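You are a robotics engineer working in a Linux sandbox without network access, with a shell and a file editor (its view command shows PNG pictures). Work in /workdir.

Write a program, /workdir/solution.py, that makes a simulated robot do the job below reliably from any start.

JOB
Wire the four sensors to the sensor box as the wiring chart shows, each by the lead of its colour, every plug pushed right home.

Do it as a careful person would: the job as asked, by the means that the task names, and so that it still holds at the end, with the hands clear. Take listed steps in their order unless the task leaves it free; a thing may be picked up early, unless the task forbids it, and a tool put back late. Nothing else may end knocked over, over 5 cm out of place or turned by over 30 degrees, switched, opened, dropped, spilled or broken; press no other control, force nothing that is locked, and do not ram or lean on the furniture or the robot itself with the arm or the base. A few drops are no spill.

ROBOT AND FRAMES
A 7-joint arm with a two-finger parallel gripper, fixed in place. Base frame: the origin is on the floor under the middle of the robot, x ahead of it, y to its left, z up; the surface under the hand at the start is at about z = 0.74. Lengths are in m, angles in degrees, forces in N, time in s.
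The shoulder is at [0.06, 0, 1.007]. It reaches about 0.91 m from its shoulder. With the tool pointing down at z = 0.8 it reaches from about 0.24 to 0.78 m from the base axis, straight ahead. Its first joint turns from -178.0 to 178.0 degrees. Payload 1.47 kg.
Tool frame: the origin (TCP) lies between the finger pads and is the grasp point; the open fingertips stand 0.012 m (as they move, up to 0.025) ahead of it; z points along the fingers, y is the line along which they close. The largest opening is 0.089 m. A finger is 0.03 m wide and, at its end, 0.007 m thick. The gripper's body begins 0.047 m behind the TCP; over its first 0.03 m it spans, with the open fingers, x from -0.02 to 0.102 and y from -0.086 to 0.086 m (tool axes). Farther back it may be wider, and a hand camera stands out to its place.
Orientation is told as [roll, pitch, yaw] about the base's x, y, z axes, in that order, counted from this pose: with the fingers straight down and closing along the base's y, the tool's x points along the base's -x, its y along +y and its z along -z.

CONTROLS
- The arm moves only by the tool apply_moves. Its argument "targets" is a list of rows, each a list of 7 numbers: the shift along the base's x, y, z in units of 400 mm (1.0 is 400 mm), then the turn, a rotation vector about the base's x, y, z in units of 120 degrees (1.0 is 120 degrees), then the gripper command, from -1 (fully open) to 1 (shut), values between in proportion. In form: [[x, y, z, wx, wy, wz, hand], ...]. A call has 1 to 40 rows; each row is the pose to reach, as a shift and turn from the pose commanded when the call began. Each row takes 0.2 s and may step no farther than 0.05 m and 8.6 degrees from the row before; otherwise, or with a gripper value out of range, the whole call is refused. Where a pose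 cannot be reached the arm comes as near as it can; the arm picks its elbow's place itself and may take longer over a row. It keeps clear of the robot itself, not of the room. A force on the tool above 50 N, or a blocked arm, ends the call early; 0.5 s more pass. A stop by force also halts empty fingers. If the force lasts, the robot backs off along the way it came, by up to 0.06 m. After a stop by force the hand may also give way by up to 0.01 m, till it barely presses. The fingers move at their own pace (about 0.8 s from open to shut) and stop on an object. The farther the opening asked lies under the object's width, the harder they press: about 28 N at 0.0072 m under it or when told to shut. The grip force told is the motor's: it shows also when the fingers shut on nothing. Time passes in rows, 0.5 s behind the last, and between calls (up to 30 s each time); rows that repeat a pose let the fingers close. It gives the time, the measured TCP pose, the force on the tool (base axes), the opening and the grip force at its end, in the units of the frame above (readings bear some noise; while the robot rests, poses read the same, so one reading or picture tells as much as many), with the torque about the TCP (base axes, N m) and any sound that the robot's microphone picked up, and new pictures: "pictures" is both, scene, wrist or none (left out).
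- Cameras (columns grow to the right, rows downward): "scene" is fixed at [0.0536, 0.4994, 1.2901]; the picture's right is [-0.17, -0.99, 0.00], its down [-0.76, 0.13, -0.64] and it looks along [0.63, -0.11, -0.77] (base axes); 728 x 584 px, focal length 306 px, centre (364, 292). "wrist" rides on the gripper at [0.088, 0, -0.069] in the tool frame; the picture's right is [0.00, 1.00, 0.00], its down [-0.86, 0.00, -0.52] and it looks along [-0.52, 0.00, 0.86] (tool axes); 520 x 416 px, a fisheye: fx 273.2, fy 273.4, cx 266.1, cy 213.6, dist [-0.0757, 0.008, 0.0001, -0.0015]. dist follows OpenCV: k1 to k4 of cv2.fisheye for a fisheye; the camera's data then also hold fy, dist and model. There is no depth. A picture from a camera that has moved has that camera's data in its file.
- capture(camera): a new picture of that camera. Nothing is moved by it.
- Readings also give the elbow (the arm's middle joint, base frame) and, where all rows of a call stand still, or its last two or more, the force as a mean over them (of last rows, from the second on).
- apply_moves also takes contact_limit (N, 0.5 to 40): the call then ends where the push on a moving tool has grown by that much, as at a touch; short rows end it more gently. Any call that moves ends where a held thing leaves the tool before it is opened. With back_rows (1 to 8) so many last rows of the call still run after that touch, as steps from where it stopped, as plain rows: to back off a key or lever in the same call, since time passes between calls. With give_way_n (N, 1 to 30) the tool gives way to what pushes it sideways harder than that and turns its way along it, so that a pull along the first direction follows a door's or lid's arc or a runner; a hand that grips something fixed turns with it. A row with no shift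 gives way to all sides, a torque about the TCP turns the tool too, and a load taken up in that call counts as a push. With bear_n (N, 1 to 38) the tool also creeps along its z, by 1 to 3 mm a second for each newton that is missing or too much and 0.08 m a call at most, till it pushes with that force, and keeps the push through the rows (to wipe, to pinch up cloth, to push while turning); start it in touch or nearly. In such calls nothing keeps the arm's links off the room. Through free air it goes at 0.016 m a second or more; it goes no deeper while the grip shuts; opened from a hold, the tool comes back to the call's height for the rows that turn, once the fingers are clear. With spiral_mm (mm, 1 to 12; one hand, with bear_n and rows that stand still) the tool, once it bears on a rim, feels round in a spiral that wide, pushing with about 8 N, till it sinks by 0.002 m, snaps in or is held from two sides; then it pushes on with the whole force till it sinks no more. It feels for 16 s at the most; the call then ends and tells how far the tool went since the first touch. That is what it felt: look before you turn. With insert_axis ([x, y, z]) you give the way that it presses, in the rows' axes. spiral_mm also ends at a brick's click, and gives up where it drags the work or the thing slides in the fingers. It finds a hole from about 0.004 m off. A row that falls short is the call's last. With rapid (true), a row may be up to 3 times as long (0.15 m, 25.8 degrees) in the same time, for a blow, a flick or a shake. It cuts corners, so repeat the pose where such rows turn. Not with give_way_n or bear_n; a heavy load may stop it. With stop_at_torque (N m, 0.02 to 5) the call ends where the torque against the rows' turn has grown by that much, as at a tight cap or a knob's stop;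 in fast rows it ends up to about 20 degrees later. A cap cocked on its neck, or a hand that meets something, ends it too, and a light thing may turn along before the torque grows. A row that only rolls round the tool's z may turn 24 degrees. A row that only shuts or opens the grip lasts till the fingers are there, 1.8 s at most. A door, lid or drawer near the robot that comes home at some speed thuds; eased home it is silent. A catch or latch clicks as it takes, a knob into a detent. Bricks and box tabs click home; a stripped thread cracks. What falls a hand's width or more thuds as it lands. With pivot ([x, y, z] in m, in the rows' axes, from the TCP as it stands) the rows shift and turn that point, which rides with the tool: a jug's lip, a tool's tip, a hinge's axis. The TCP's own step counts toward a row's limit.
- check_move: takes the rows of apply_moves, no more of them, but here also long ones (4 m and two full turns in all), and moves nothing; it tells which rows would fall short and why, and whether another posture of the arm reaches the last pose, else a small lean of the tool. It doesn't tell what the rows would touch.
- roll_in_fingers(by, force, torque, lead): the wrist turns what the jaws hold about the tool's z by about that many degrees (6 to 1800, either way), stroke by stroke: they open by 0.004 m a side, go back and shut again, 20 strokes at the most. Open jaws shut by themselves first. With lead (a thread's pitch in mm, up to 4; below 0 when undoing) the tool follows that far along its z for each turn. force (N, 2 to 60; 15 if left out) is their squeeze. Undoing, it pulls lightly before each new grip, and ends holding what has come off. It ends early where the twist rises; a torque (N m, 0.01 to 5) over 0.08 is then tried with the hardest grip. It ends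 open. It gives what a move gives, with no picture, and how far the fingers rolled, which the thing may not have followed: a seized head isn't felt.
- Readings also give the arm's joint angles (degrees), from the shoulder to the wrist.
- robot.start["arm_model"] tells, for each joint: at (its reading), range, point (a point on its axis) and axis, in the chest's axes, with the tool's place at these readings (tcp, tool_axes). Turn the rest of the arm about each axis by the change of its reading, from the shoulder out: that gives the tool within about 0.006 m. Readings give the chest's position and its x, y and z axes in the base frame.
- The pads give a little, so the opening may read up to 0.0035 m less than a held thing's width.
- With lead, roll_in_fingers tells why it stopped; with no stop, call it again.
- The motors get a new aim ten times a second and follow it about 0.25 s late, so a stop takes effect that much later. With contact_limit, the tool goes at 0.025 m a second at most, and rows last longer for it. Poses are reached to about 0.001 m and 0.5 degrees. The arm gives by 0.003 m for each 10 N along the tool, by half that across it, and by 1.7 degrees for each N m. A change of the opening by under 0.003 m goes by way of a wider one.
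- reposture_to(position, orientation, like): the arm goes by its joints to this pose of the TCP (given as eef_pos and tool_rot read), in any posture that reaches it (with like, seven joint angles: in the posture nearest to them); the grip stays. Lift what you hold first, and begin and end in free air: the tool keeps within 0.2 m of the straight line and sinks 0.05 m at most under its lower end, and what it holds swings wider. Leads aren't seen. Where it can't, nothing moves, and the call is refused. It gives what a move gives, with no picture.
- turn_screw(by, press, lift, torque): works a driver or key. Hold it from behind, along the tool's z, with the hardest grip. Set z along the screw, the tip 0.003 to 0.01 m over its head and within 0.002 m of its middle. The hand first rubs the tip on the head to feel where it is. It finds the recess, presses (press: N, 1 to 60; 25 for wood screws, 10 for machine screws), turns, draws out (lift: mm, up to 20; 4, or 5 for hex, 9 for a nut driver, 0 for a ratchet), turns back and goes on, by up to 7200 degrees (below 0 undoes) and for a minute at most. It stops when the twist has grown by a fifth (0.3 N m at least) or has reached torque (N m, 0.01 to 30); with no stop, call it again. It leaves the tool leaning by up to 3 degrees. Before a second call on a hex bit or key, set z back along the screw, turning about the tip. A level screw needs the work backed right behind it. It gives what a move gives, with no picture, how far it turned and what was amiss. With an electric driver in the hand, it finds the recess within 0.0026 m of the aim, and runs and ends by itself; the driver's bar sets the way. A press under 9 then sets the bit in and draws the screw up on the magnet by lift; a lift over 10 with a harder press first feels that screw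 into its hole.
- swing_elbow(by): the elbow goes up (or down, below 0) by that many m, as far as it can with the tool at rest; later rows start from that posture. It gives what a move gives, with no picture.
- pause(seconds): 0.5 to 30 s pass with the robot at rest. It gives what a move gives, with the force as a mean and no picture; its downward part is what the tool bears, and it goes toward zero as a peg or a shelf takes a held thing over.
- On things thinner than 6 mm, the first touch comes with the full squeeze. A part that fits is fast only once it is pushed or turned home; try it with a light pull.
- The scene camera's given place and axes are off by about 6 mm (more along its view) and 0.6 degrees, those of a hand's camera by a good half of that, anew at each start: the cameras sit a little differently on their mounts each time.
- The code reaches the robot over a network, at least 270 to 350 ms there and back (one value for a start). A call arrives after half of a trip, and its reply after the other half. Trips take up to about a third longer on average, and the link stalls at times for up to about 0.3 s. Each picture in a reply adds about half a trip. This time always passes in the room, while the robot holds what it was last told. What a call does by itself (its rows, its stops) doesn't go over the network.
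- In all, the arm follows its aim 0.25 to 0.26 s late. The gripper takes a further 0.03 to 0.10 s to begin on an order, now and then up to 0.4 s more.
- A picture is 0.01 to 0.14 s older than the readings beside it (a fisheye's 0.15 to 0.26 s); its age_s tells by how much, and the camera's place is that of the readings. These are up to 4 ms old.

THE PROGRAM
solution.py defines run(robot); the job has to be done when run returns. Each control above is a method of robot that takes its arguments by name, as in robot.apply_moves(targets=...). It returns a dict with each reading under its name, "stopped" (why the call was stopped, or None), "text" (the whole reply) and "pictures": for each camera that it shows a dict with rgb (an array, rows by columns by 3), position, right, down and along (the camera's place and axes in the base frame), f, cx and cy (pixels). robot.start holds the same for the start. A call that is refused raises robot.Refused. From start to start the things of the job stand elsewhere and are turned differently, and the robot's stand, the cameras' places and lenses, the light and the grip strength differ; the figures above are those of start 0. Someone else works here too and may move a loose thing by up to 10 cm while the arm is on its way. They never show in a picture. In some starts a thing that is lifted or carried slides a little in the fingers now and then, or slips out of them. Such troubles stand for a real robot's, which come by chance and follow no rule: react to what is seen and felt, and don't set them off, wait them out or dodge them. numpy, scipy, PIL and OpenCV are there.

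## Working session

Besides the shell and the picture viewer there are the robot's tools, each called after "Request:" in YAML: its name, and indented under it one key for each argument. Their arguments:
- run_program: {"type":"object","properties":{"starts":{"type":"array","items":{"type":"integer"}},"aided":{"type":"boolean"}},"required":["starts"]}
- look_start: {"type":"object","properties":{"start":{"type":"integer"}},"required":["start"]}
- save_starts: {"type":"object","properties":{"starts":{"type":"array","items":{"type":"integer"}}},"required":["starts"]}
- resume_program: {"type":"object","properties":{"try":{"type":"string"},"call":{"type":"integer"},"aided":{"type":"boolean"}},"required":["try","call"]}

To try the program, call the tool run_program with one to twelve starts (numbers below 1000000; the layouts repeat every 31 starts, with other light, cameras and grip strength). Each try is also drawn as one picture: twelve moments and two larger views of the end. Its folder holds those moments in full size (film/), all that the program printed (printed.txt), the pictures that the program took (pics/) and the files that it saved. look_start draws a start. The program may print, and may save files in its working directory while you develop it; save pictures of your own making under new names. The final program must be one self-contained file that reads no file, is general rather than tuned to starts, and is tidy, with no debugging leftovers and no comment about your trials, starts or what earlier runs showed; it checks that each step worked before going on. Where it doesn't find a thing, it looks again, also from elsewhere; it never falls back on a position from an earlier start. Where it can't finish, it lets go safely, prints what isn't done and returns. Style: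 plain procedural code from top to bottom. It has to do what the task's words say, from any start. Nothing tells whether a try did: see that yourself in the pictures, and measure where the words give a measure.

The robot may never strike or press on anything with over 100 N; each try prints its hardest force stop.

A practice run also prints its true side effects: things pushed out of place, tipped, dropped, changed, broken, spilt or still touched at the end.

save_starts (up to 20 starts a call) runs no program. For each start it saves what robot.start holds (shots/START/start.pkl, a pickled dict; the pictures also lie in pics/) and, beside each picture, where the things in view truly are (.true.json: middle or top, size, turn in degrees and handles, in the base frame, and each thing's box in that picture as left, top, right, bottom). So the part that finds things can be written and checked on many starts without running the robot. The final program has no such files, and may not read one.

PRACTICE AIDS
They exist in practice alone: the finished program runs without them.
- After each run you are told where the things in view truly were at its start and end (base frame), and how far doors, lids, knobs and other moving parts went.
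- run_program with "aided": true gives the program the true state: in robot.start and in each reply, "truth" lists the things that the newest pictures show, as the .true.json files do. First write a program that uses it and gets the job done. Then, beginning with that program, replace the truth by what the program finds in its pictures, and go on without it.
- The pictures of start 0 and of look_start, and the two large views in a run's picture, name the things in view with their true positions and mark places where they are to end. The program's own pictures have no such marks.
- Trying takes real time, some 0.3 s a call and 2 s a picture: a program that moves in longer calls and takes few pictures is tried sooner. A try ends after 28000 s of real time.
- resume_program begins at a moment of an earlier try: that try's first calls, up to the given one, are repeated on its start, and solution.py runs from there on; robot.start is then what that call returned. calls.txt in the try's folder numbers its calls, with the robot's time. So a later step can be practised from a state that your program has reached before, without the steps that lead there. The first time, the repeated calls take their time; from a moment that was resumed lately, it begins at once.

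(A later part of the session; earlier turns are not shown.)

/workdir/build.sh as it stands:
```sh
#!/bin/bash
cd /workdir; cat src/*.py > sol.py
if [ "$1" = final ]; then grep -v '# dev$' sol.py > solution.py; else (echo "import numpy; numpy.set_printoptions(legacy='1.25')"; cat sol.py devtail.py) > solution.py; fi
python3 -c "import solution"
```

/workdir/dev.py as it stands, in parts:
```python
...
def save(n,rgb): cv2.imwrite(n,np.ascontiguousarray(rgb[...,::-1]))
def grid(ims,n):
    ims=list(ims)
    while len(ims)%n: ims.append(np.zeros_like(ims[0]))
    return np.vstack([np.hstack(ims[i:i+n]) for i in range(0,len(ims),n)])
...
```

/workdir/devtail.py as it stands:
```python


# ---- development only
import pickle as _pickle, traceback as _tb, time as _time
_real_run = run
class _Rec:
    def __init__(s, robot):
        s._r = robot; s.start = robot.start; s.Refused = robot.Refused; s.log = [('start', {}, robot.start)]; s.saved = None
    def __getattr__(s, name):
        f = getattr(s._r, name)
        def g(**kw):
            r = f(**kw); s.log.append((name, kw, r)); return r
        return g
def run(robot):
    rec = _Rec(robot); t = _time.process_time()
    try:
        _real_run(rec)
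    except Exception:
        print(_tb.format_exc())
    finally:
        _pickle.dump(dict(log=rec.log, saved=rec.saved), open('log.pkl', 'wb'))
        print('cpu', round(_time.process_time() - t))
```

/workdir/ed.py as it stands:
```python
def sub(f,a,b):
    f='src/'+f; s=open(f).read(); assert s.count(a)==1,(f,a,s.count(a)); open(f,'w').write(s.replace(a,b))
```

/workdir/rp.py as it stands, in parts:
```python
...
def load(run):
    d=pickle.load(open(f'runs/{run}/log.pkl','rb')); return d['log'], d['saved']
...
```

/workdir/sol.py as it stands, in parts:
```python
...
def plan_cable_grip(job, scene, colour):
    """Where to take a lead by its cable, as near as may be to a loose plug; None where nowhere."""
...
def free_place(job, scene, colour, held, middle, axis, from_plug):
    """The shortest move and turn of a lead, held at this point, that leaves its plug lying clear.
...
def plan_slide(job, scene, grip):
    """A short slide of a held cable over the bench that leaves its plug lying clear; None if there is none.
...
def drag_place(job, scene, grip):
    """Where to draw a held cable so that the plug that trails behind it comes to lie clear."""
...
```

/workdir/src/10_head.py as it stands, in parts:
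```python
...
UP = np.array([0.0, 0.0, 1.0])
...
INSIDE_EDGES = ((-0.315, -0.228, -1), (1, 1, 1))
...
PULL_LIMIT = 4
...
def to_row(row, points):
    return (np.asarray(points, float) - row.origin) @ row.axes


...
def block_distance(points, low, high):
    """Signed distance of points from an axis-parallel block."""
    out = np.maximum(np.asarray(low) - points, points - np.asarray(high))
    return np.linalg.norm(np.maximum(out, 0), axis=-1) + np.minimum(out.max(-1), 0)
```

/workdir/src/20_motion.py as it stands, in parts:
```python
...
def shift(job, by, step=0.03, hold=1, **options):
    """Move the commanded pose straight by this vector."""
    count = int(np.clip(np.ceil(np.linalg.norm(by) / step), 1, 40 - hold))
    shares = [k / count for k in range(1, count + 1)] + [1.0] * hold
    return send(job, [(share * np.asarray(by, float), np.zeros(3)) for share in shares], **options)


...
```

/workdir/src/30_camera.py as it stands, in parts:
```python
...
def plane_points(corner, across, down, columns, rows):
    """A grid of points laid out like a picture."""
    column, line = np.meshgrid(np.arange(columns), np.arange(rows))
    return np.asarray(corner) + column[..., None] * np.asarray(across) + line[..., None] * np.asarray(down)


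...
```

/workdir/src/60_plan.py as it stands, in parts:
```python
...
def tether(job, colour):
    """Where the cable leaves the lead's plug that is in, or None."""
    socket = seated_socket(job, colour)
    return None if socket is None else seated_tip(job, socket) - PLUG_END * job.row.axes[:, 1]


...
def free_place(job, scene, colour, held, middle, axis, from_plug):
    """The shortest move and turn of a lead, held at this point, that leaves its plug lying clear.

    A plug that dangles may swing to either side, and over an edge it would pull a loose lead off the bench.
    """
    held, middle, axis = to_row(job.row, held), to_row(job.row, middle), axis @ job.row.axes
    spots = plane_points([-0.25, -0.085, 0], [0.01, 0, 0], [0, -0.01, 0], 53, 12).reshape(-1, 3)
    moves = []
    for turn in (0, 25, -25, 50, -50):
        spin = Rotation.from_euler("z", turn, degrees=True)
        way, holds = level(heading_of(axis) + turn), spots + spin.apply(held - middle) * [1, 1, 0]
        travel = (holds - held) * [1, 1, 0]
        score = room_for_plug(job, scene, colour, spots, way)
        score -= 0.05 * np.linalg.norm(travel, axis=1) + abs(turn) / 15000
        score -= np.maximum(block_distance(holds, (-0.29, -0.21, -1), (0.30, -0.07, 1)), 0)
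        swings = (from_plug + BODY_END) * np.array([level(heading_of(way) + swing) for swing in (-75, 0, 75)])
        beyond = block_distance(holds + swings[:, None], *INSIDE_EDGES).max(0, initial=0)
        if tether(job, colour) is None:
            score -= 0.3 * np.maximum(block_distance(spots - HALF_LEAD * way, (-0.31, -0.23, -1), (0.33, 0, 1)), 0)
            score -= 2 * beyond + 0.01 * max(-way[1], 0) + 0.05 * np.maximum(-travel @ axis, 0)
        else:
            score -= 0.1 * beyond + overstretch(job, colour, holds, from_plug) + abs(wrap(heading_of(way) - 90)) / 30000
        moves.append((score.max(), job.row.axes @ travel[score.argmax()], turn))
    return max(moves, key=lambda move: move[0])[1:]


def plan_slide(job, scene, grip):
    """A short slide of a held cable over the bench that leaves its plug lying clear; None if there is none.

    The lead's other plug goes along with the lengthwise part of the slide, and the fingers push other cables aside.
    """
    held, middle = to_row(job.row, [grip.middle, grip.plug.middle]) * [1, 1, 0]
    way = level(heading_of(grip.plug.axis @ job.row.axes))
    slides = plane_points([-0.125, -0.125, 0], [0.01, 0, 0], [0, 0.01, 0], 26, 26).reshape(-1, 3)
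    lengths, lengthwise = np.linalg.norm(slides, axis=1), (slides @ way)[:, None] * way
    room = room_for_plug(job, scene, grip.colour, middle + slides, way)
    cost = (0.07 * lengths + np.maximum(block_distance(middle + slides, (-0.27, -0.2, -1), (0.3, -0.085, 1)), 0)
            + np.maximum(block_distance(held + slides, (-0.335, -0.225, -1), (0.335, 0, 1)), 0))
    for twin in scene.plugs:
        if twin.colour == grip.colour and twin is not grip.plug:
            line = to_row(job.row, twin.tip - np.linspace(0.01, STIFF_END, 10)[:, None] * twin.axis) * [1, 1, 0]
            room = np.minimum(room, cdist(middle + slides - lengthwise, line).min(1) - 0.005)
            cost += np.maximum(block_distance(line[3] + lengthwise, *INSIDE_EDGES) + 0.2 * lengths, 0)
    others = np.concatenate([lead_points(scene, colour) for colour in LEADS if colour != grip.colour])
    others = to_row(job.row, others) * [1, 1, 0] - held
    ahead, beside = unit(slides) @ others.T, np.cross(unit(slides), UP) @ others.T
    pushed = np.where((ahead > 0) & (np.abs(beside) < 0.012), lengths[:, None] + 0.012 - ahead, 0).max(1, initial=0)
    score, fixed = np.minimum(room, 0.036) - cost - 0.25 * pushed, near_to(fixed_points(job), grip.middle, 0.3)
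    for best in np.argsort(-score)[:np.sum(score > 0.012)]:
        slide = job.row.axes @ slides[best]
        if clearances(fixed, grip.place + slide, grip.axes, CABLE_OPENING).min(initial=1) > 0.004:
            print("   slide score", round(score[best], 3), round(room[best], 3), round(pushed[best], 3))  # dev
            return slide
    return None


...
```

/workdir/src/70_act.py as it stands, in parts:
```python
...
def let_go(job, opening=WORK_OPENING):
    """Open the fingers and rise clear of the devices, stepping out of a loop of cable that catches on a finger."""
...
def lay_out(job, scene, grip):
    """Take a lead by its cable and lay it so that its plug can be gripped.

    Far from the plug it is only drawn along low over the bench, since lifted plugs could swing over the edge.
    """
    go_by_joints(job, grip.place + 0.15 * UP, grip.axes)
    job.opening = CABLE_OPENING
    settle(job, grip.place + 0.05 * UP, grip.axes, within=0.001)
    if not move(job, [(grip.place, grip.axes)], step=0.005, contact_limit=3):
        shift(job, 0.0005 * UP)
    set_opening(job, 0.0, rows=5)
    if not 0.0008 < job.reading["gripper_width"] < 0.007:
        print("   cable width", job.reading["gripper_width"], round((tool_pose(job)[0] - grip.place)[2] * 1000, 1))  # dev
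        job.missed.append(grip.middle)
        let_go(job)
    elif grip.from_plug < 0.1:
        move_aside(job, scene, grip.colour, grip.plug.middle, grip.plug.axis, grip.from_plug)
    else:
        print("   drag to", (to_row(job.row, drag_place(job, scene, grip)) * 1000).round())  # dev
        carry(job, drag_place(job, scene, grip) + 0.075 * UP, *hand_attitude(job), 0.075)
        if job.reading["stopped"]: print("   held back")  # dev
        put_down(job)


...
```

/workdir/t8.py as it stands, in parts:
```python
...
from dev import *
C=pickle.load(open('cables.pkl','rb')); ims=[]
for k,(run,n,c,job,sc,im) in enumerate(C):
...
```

```bash
cd /workdir; python3 - <<'E'
import pickle
C=pickle.load(open('cables.pkl','rb'))
print([(k,r,n,c) for k,(r,n,c,*_) in enumerate(C)])
E
cat > t9.py <<'E'
import pickle,cv2,sol,numpy as np,io,contextlib,sys
from dev import *
C=pickle.load(open('cables.pkl','rb')); ims=[]
for k in map(int,sys.argv[1].split(',')):
    run,n,c,job,sc,im=C[k]
    im=im.copy(); g=sol.plan_cable_grip(job,sc,c); txt=''
    px=lambda P:(lambda p:(int((p[0]+.33)/.00125),int((.04-p[1])/.00125)))(sol.to_row(job.row,P))
    f=io.StringIO()
    if g is not None:
        cv2.circle(im,px(g.middle),9,(255,0,0),2)
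        if g.from_plug<0.1:
            with contextlib.redirect_stdout(f): t=sol.plan_slide(job,sc,g)
            if t is not None:
                cv2.line(im,px(g.middle),px(g.middle+t),(255,0,0),2)
                cv2.arrowedLine(im,px(g.plug.tip+t-0.054*g.plug.axis),px(g.plug.tip+t),(0,0,0),3)
            else:
                t,turn=sol.free_place(job,sc,c,g.place,g.plug.middle,g.plug.axis,g.from_plug)
                cv2.line(im,px(g.middle),px(g.middle+t),(0,0,255),2)
                R=sol.Rotation.from_euler('z',turn,degrees=True); tip=g.middle+t+R.apply(g.plug.tip-g.middle)
                cv2.arrowedLine(im,px(tip-0.054*R.apply(g.plug.axis)),px(tip),(0,0,255),3)
        else:
            cv2.line(im,px(g.middle),px(sol.drag_place(job,sc,g)),(0,255,255),2)
    cv2.putText(im,f'{k} {c} {f.getvalue()[15:-1]}',(200,270),0,0.7,(255,255,255),2); ims.append(im)
save('v/a.png',grid(ims,3)); print(len(ims))
E
python3 t9.py 2,3,8,18,22,23,27,35,38,1,12,19,21,36,39
```

```text
[(0, '020_start47', 6, 'yellow'), (1, '020_start49', 7, 'green'), (2, '020_start50', 11, 'yellow'), (3, '020_start51', 6, 'green'), (4, '020_start51', 7, 'green'), (5, '020_start51', 9, 'green'), (6, '020_start51', 10, 'green'), (7, '022_start81', 6, 'purple'), (8, '022_start82', 7, 'green'), (9, '022_start83', 6, 'yellow'), (10, '022_start84', 6, 'orange'), (11, '022_start84', 12, 'green'), (12, '022_start85', 9, 'purple'), (13, '022_start85', 10, 'purple'), (14, '022_start85', 11, 'purple'), (15, '024_start107', 4, 'orange'), (16, '024_start107', 5, 'green'), (17, '024_start108', 4, 'green'), (18, '024_start113', 7, 'green'), (19, '024_start114', 6, 'orange'), (20, '024_start114', 7, 'orange'), (21, '024_start115', 4, 'purple'), (22, '024_start115', 7, 'orange'), (23, '024_start115', 12, 'green'),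 (24, '024_start115', 13, 'green'), (25, '024_start115', 14, 'green'), (26, '024_start115', 16, 'green'), (27, '024_start116', 7, 'yellow'), (28, '024_start99', 5, 'orange'), (29, '030_start125', 2, 'purple'), (30, '030_start125', 3, 'orange'), (31, '030_start130', 4, 'orange'), (32, '030_start138', 5, 'yellow'), (33, '030_start138', 9, 'purple'), (34, '030_start138', 10, 'yellow'), (35, '030_start139', 8, 'purple'), (36, '030_start139', 16, 'purple'), (37, '030_start144', 7, 'green'), (38, '030_start145', 7, 'orange'), (39, '030_start146', 5, 'orange'), (40, '030_start146', 8, 'green'), (41, '030_start146', 9, 'green'), (42, '030_start147', 14, 'yellow'), (43, '030_start147', 15, 'yellow'), (44, '030_start147', 16, 'yellow'), (45, '030_start150', 2, 'green'), (46, '030_start151', 6, 'purple')]
15
```

View /workdir/v/a.png

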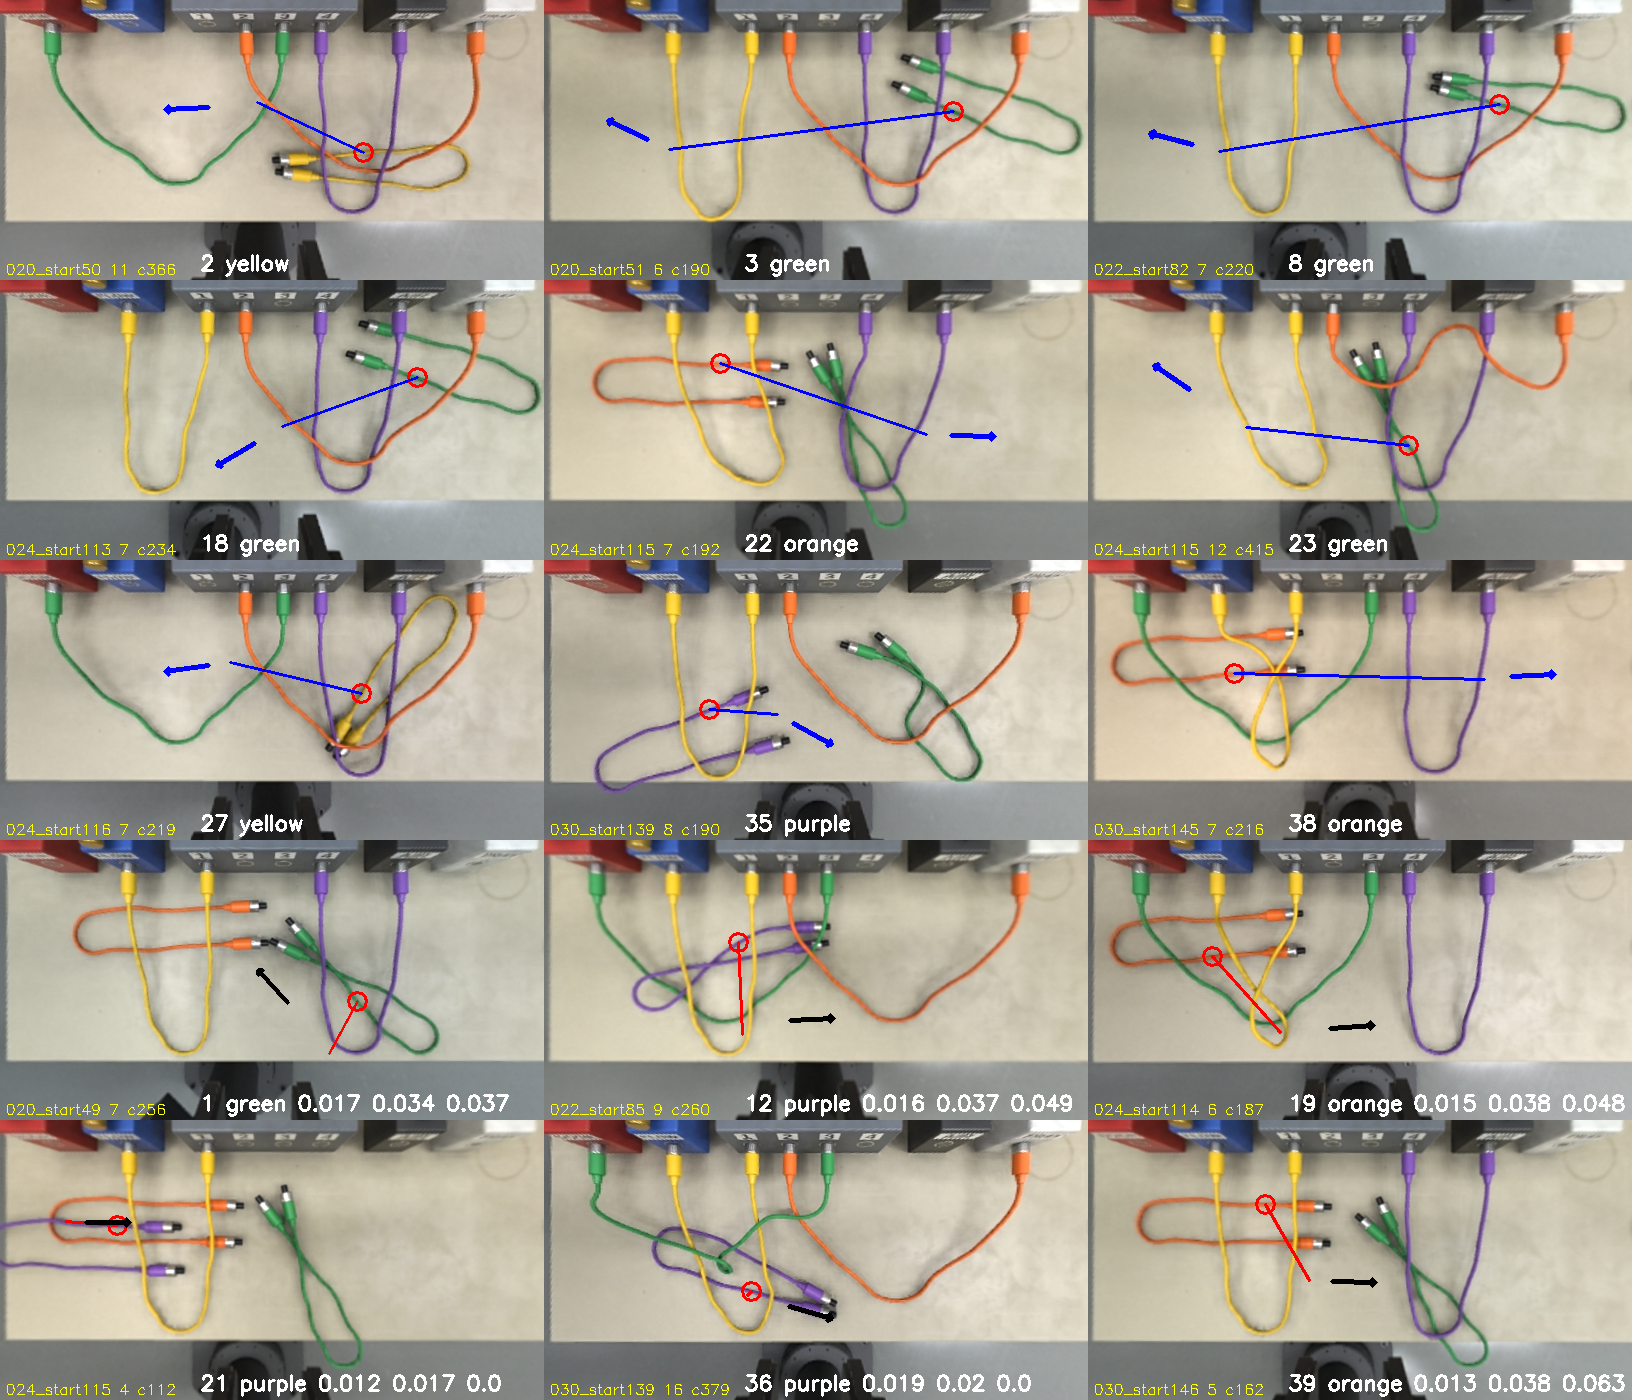

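```bash
cd /workdir; python3 - <<'E'
from ed import sub
sub('60_plan.py','np.sum(score > 0.012)','np.sum(score > 0.02)')
sub('60_plan.py','''    spots = plane_points([-0.25, -0.085, 0], [0.01, 0, 0], [0, -0.01, 0], 53, 12).reshape(-1, 3)
    moves = []
''','''    spots = plane_points([-0.25, -0.085, 0], [0.01, 0, 0], [0, -0.01, 0], 53, 12).reshape(-1, 3)
    ends = [to_row(job.row, plug.middle) for plug in scene.plugs if plug.colour == colour]
    moves = []
''')
sub('60_plan.py','''            score -= 2 * beyond + 0.01 * max(-way[1], 0) + 0.05 * np.maximum(-travel @ axis, 0)
''','''            score -= 2 * beyond + 0.01 * max(-way[1], 0) + 0.05 * np.maximum(-travel @ axis, 0)
            for end in ends:
                outward = block_distance(end + travel, *INSIDE_EDGES) + 0.3 * np.linalg.norm(travel, axis=1)
                score -= 0.1 * np.maximum(outward, 0)
''')
sub('60_plan.py','''    The lead's other plug goes along with the lengthwise part of the slide, and the fingers push other cables aside.
    """
''','''    The lead's other plug goes along with the lengthwise part of the slide, and the fingers push other cables aside.
    """
''')
sub('70_act.py','''    Far from the plug it is only drawn along low over the bench, since lifted plugs could swing over the edge.
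    """
''','''    Where that will do it is only drawn along low over the bench, since lifted plugs could swing over the edge.
    """
    fresh = tether(job, grip.colour) is None and job.moves[grip.colour] <= 2
    slide = plan_slide(job, scene, grip) if fresh and grip.from_plug < 0.1 else None
''')
sub('70_act.py','''    elif grip.from_plug < 0.1:
''','''    elif slide is not None:
        shift(job, 0.002 * UP, hold=0)
        shift(job, slide, step=0.005, contact_limit=PULL_LIMIT)
        print("   slid", (slide @ job.row.axes * 1000).round(), "stopped" * bool(job.reading["stopped"]))  # dev
        let_go(job)
    elif grip.from_plug < 0.1:
''')
E
./build.sh; python3 t9.py 2,3,8,18,22,23,27,35,38,1,12,19,21,36,39
```

```text
15
```

View /workdir/v/a.png

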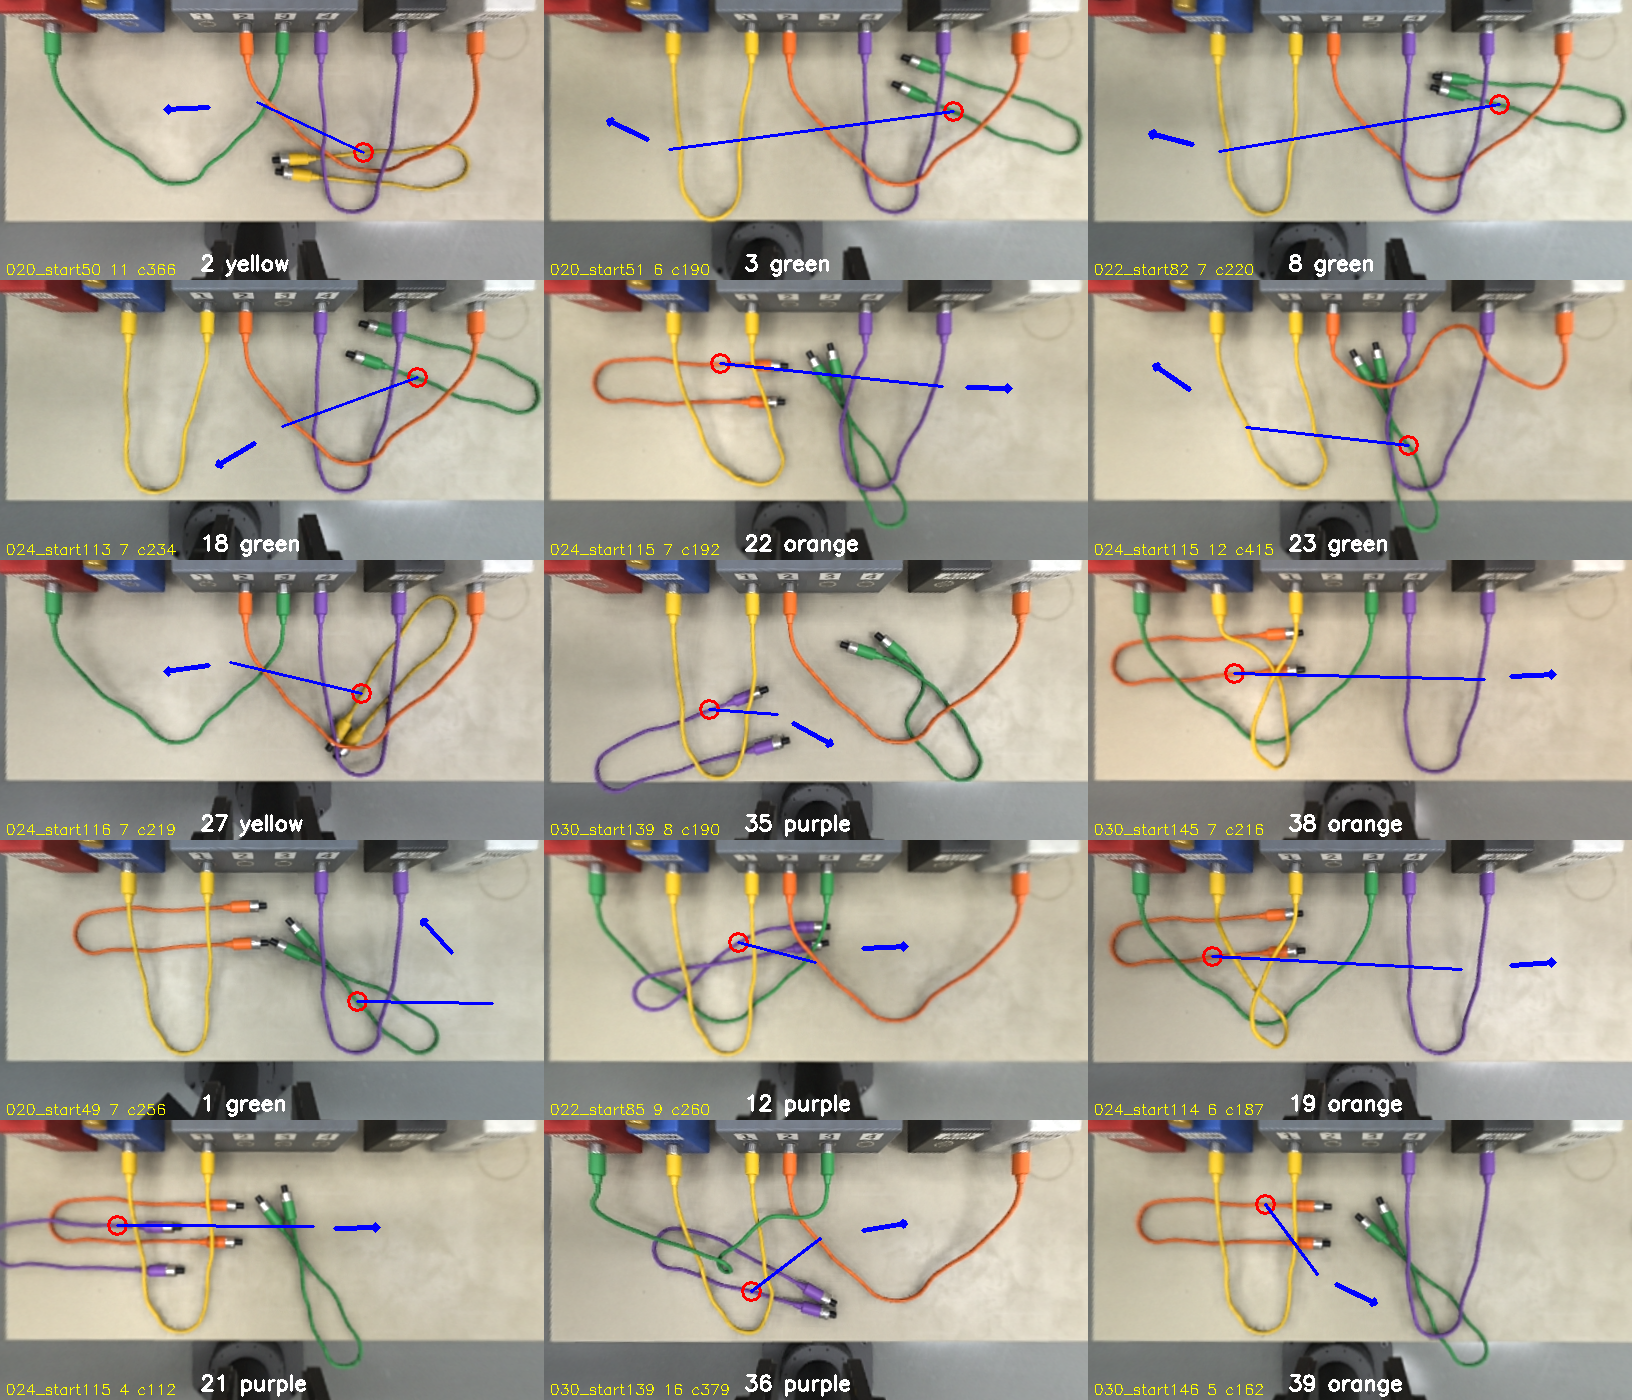

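```bash
cd /workdir; ./build.sh; python3 mkstep.py 030_start125 2 3
```

```text
{1: 'yellow', 2: 'yellow'} resume at call 75
```

Request:
resume_program:
  try: "030_start125"
  call: 75

```text
start 125: the program ran to its end; ended at 493 s after 93 calls; force stops 0; side effects: none; picture: runs/036_start125/film.png
truly, at the start (base frame, m): green lead middle [0.654, 0.123, 0.744]; green plug middle [0.602, 0.238, 0.747], turned -163.0 degrees; green plug middle [0.635, 0.25, 0.747], turned -164.0 degrees; yellow lead middle [0.578, 0.131, 0.745]; yellow plug middle [0.472, 0.199, 0.747], turned -132.0 degrees; yellow plug middle [0.499, 0.234, 0.747], turned -135.0 degrees; purple lead middle [0.307, 0.457, 0.743]; purple plug middle [0.346, 0.335, 0.747], turned 29.0 degrees; purple plug middle [0.387, 0.357, 0.747], turned -154.0 degrees; orange lead middle [0.485, 0.406, 0.743]; orange plug middle [0.551, 0.296, 0.747], turned 44.0 degrees; orange plug middle [0.586, 0.326, 0.747], turned 42.0 degrees
truly, at the end (base frame, m): green lead middle [0.599, 0.128, 0.743]; green plug middle [0.544, 0.254, 0.747], turned -168.0 degrees; green plug middle [0.627, 0.253, 0.748], turned -178.0 degrees; yellow lead middle [0.423, 0.347, 0.761]; yellow plug middle [0.479, 0.465, 0.78], turned 138.0 degrees; yellow plug middle [0.541, 0.404, 0.78], turned 132.0 degrees; purple lead middle [0.571, 0.199, 0.76]; purple plug middle [0.691, 0.253, 0.779], turned -47.0 degrees; purple plug middle [0.63, 0.315, 0.78], turned 136.0 degrees; orange lead middle [0.489, 0.409, 0.743]; orange plug middle [0.572, 0.315, 0.747], turned -130.0 degrees; orange plug middle [0.586, 0.326, 0.747], turned 43.0 degrees; blue case middle [0.82, 0.007, 0.748],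 turned -42.0 degrees; orange case middle [0.905, 0.092, 0.748], turned -49.0 degrees
truly, parts that move: brown mailer left inner wall turns from 90 (shut) to 0 (open) degrees: -0 at the start, -0 to -0 on the way, -0 at the end; brown mailer left wall top turns from 90 (shut) to 0 (open) degrees: -0 at the start, -0 to -0 on the way, -0 at the end
0 cable purple [-195. -141.    5.] 0.028 0.5
   slide score 0.03 0.04 0.0
   slid [-85.  35.   0.] 
1 purple BOX 4 [-180.  -77.    9.] -73 0.0 
   slide -10 
2 purple AIR [211. -99.   5.] -27 0.4 
   peck 0 -1.2
{1: 'yellow', 2: 'yellow', 5: 'purple', 6: 'purple'}
cpu 24
```

```bash
cd /workdir; ./build.sh; cp -r src src_037
```

```text
(no output)
```

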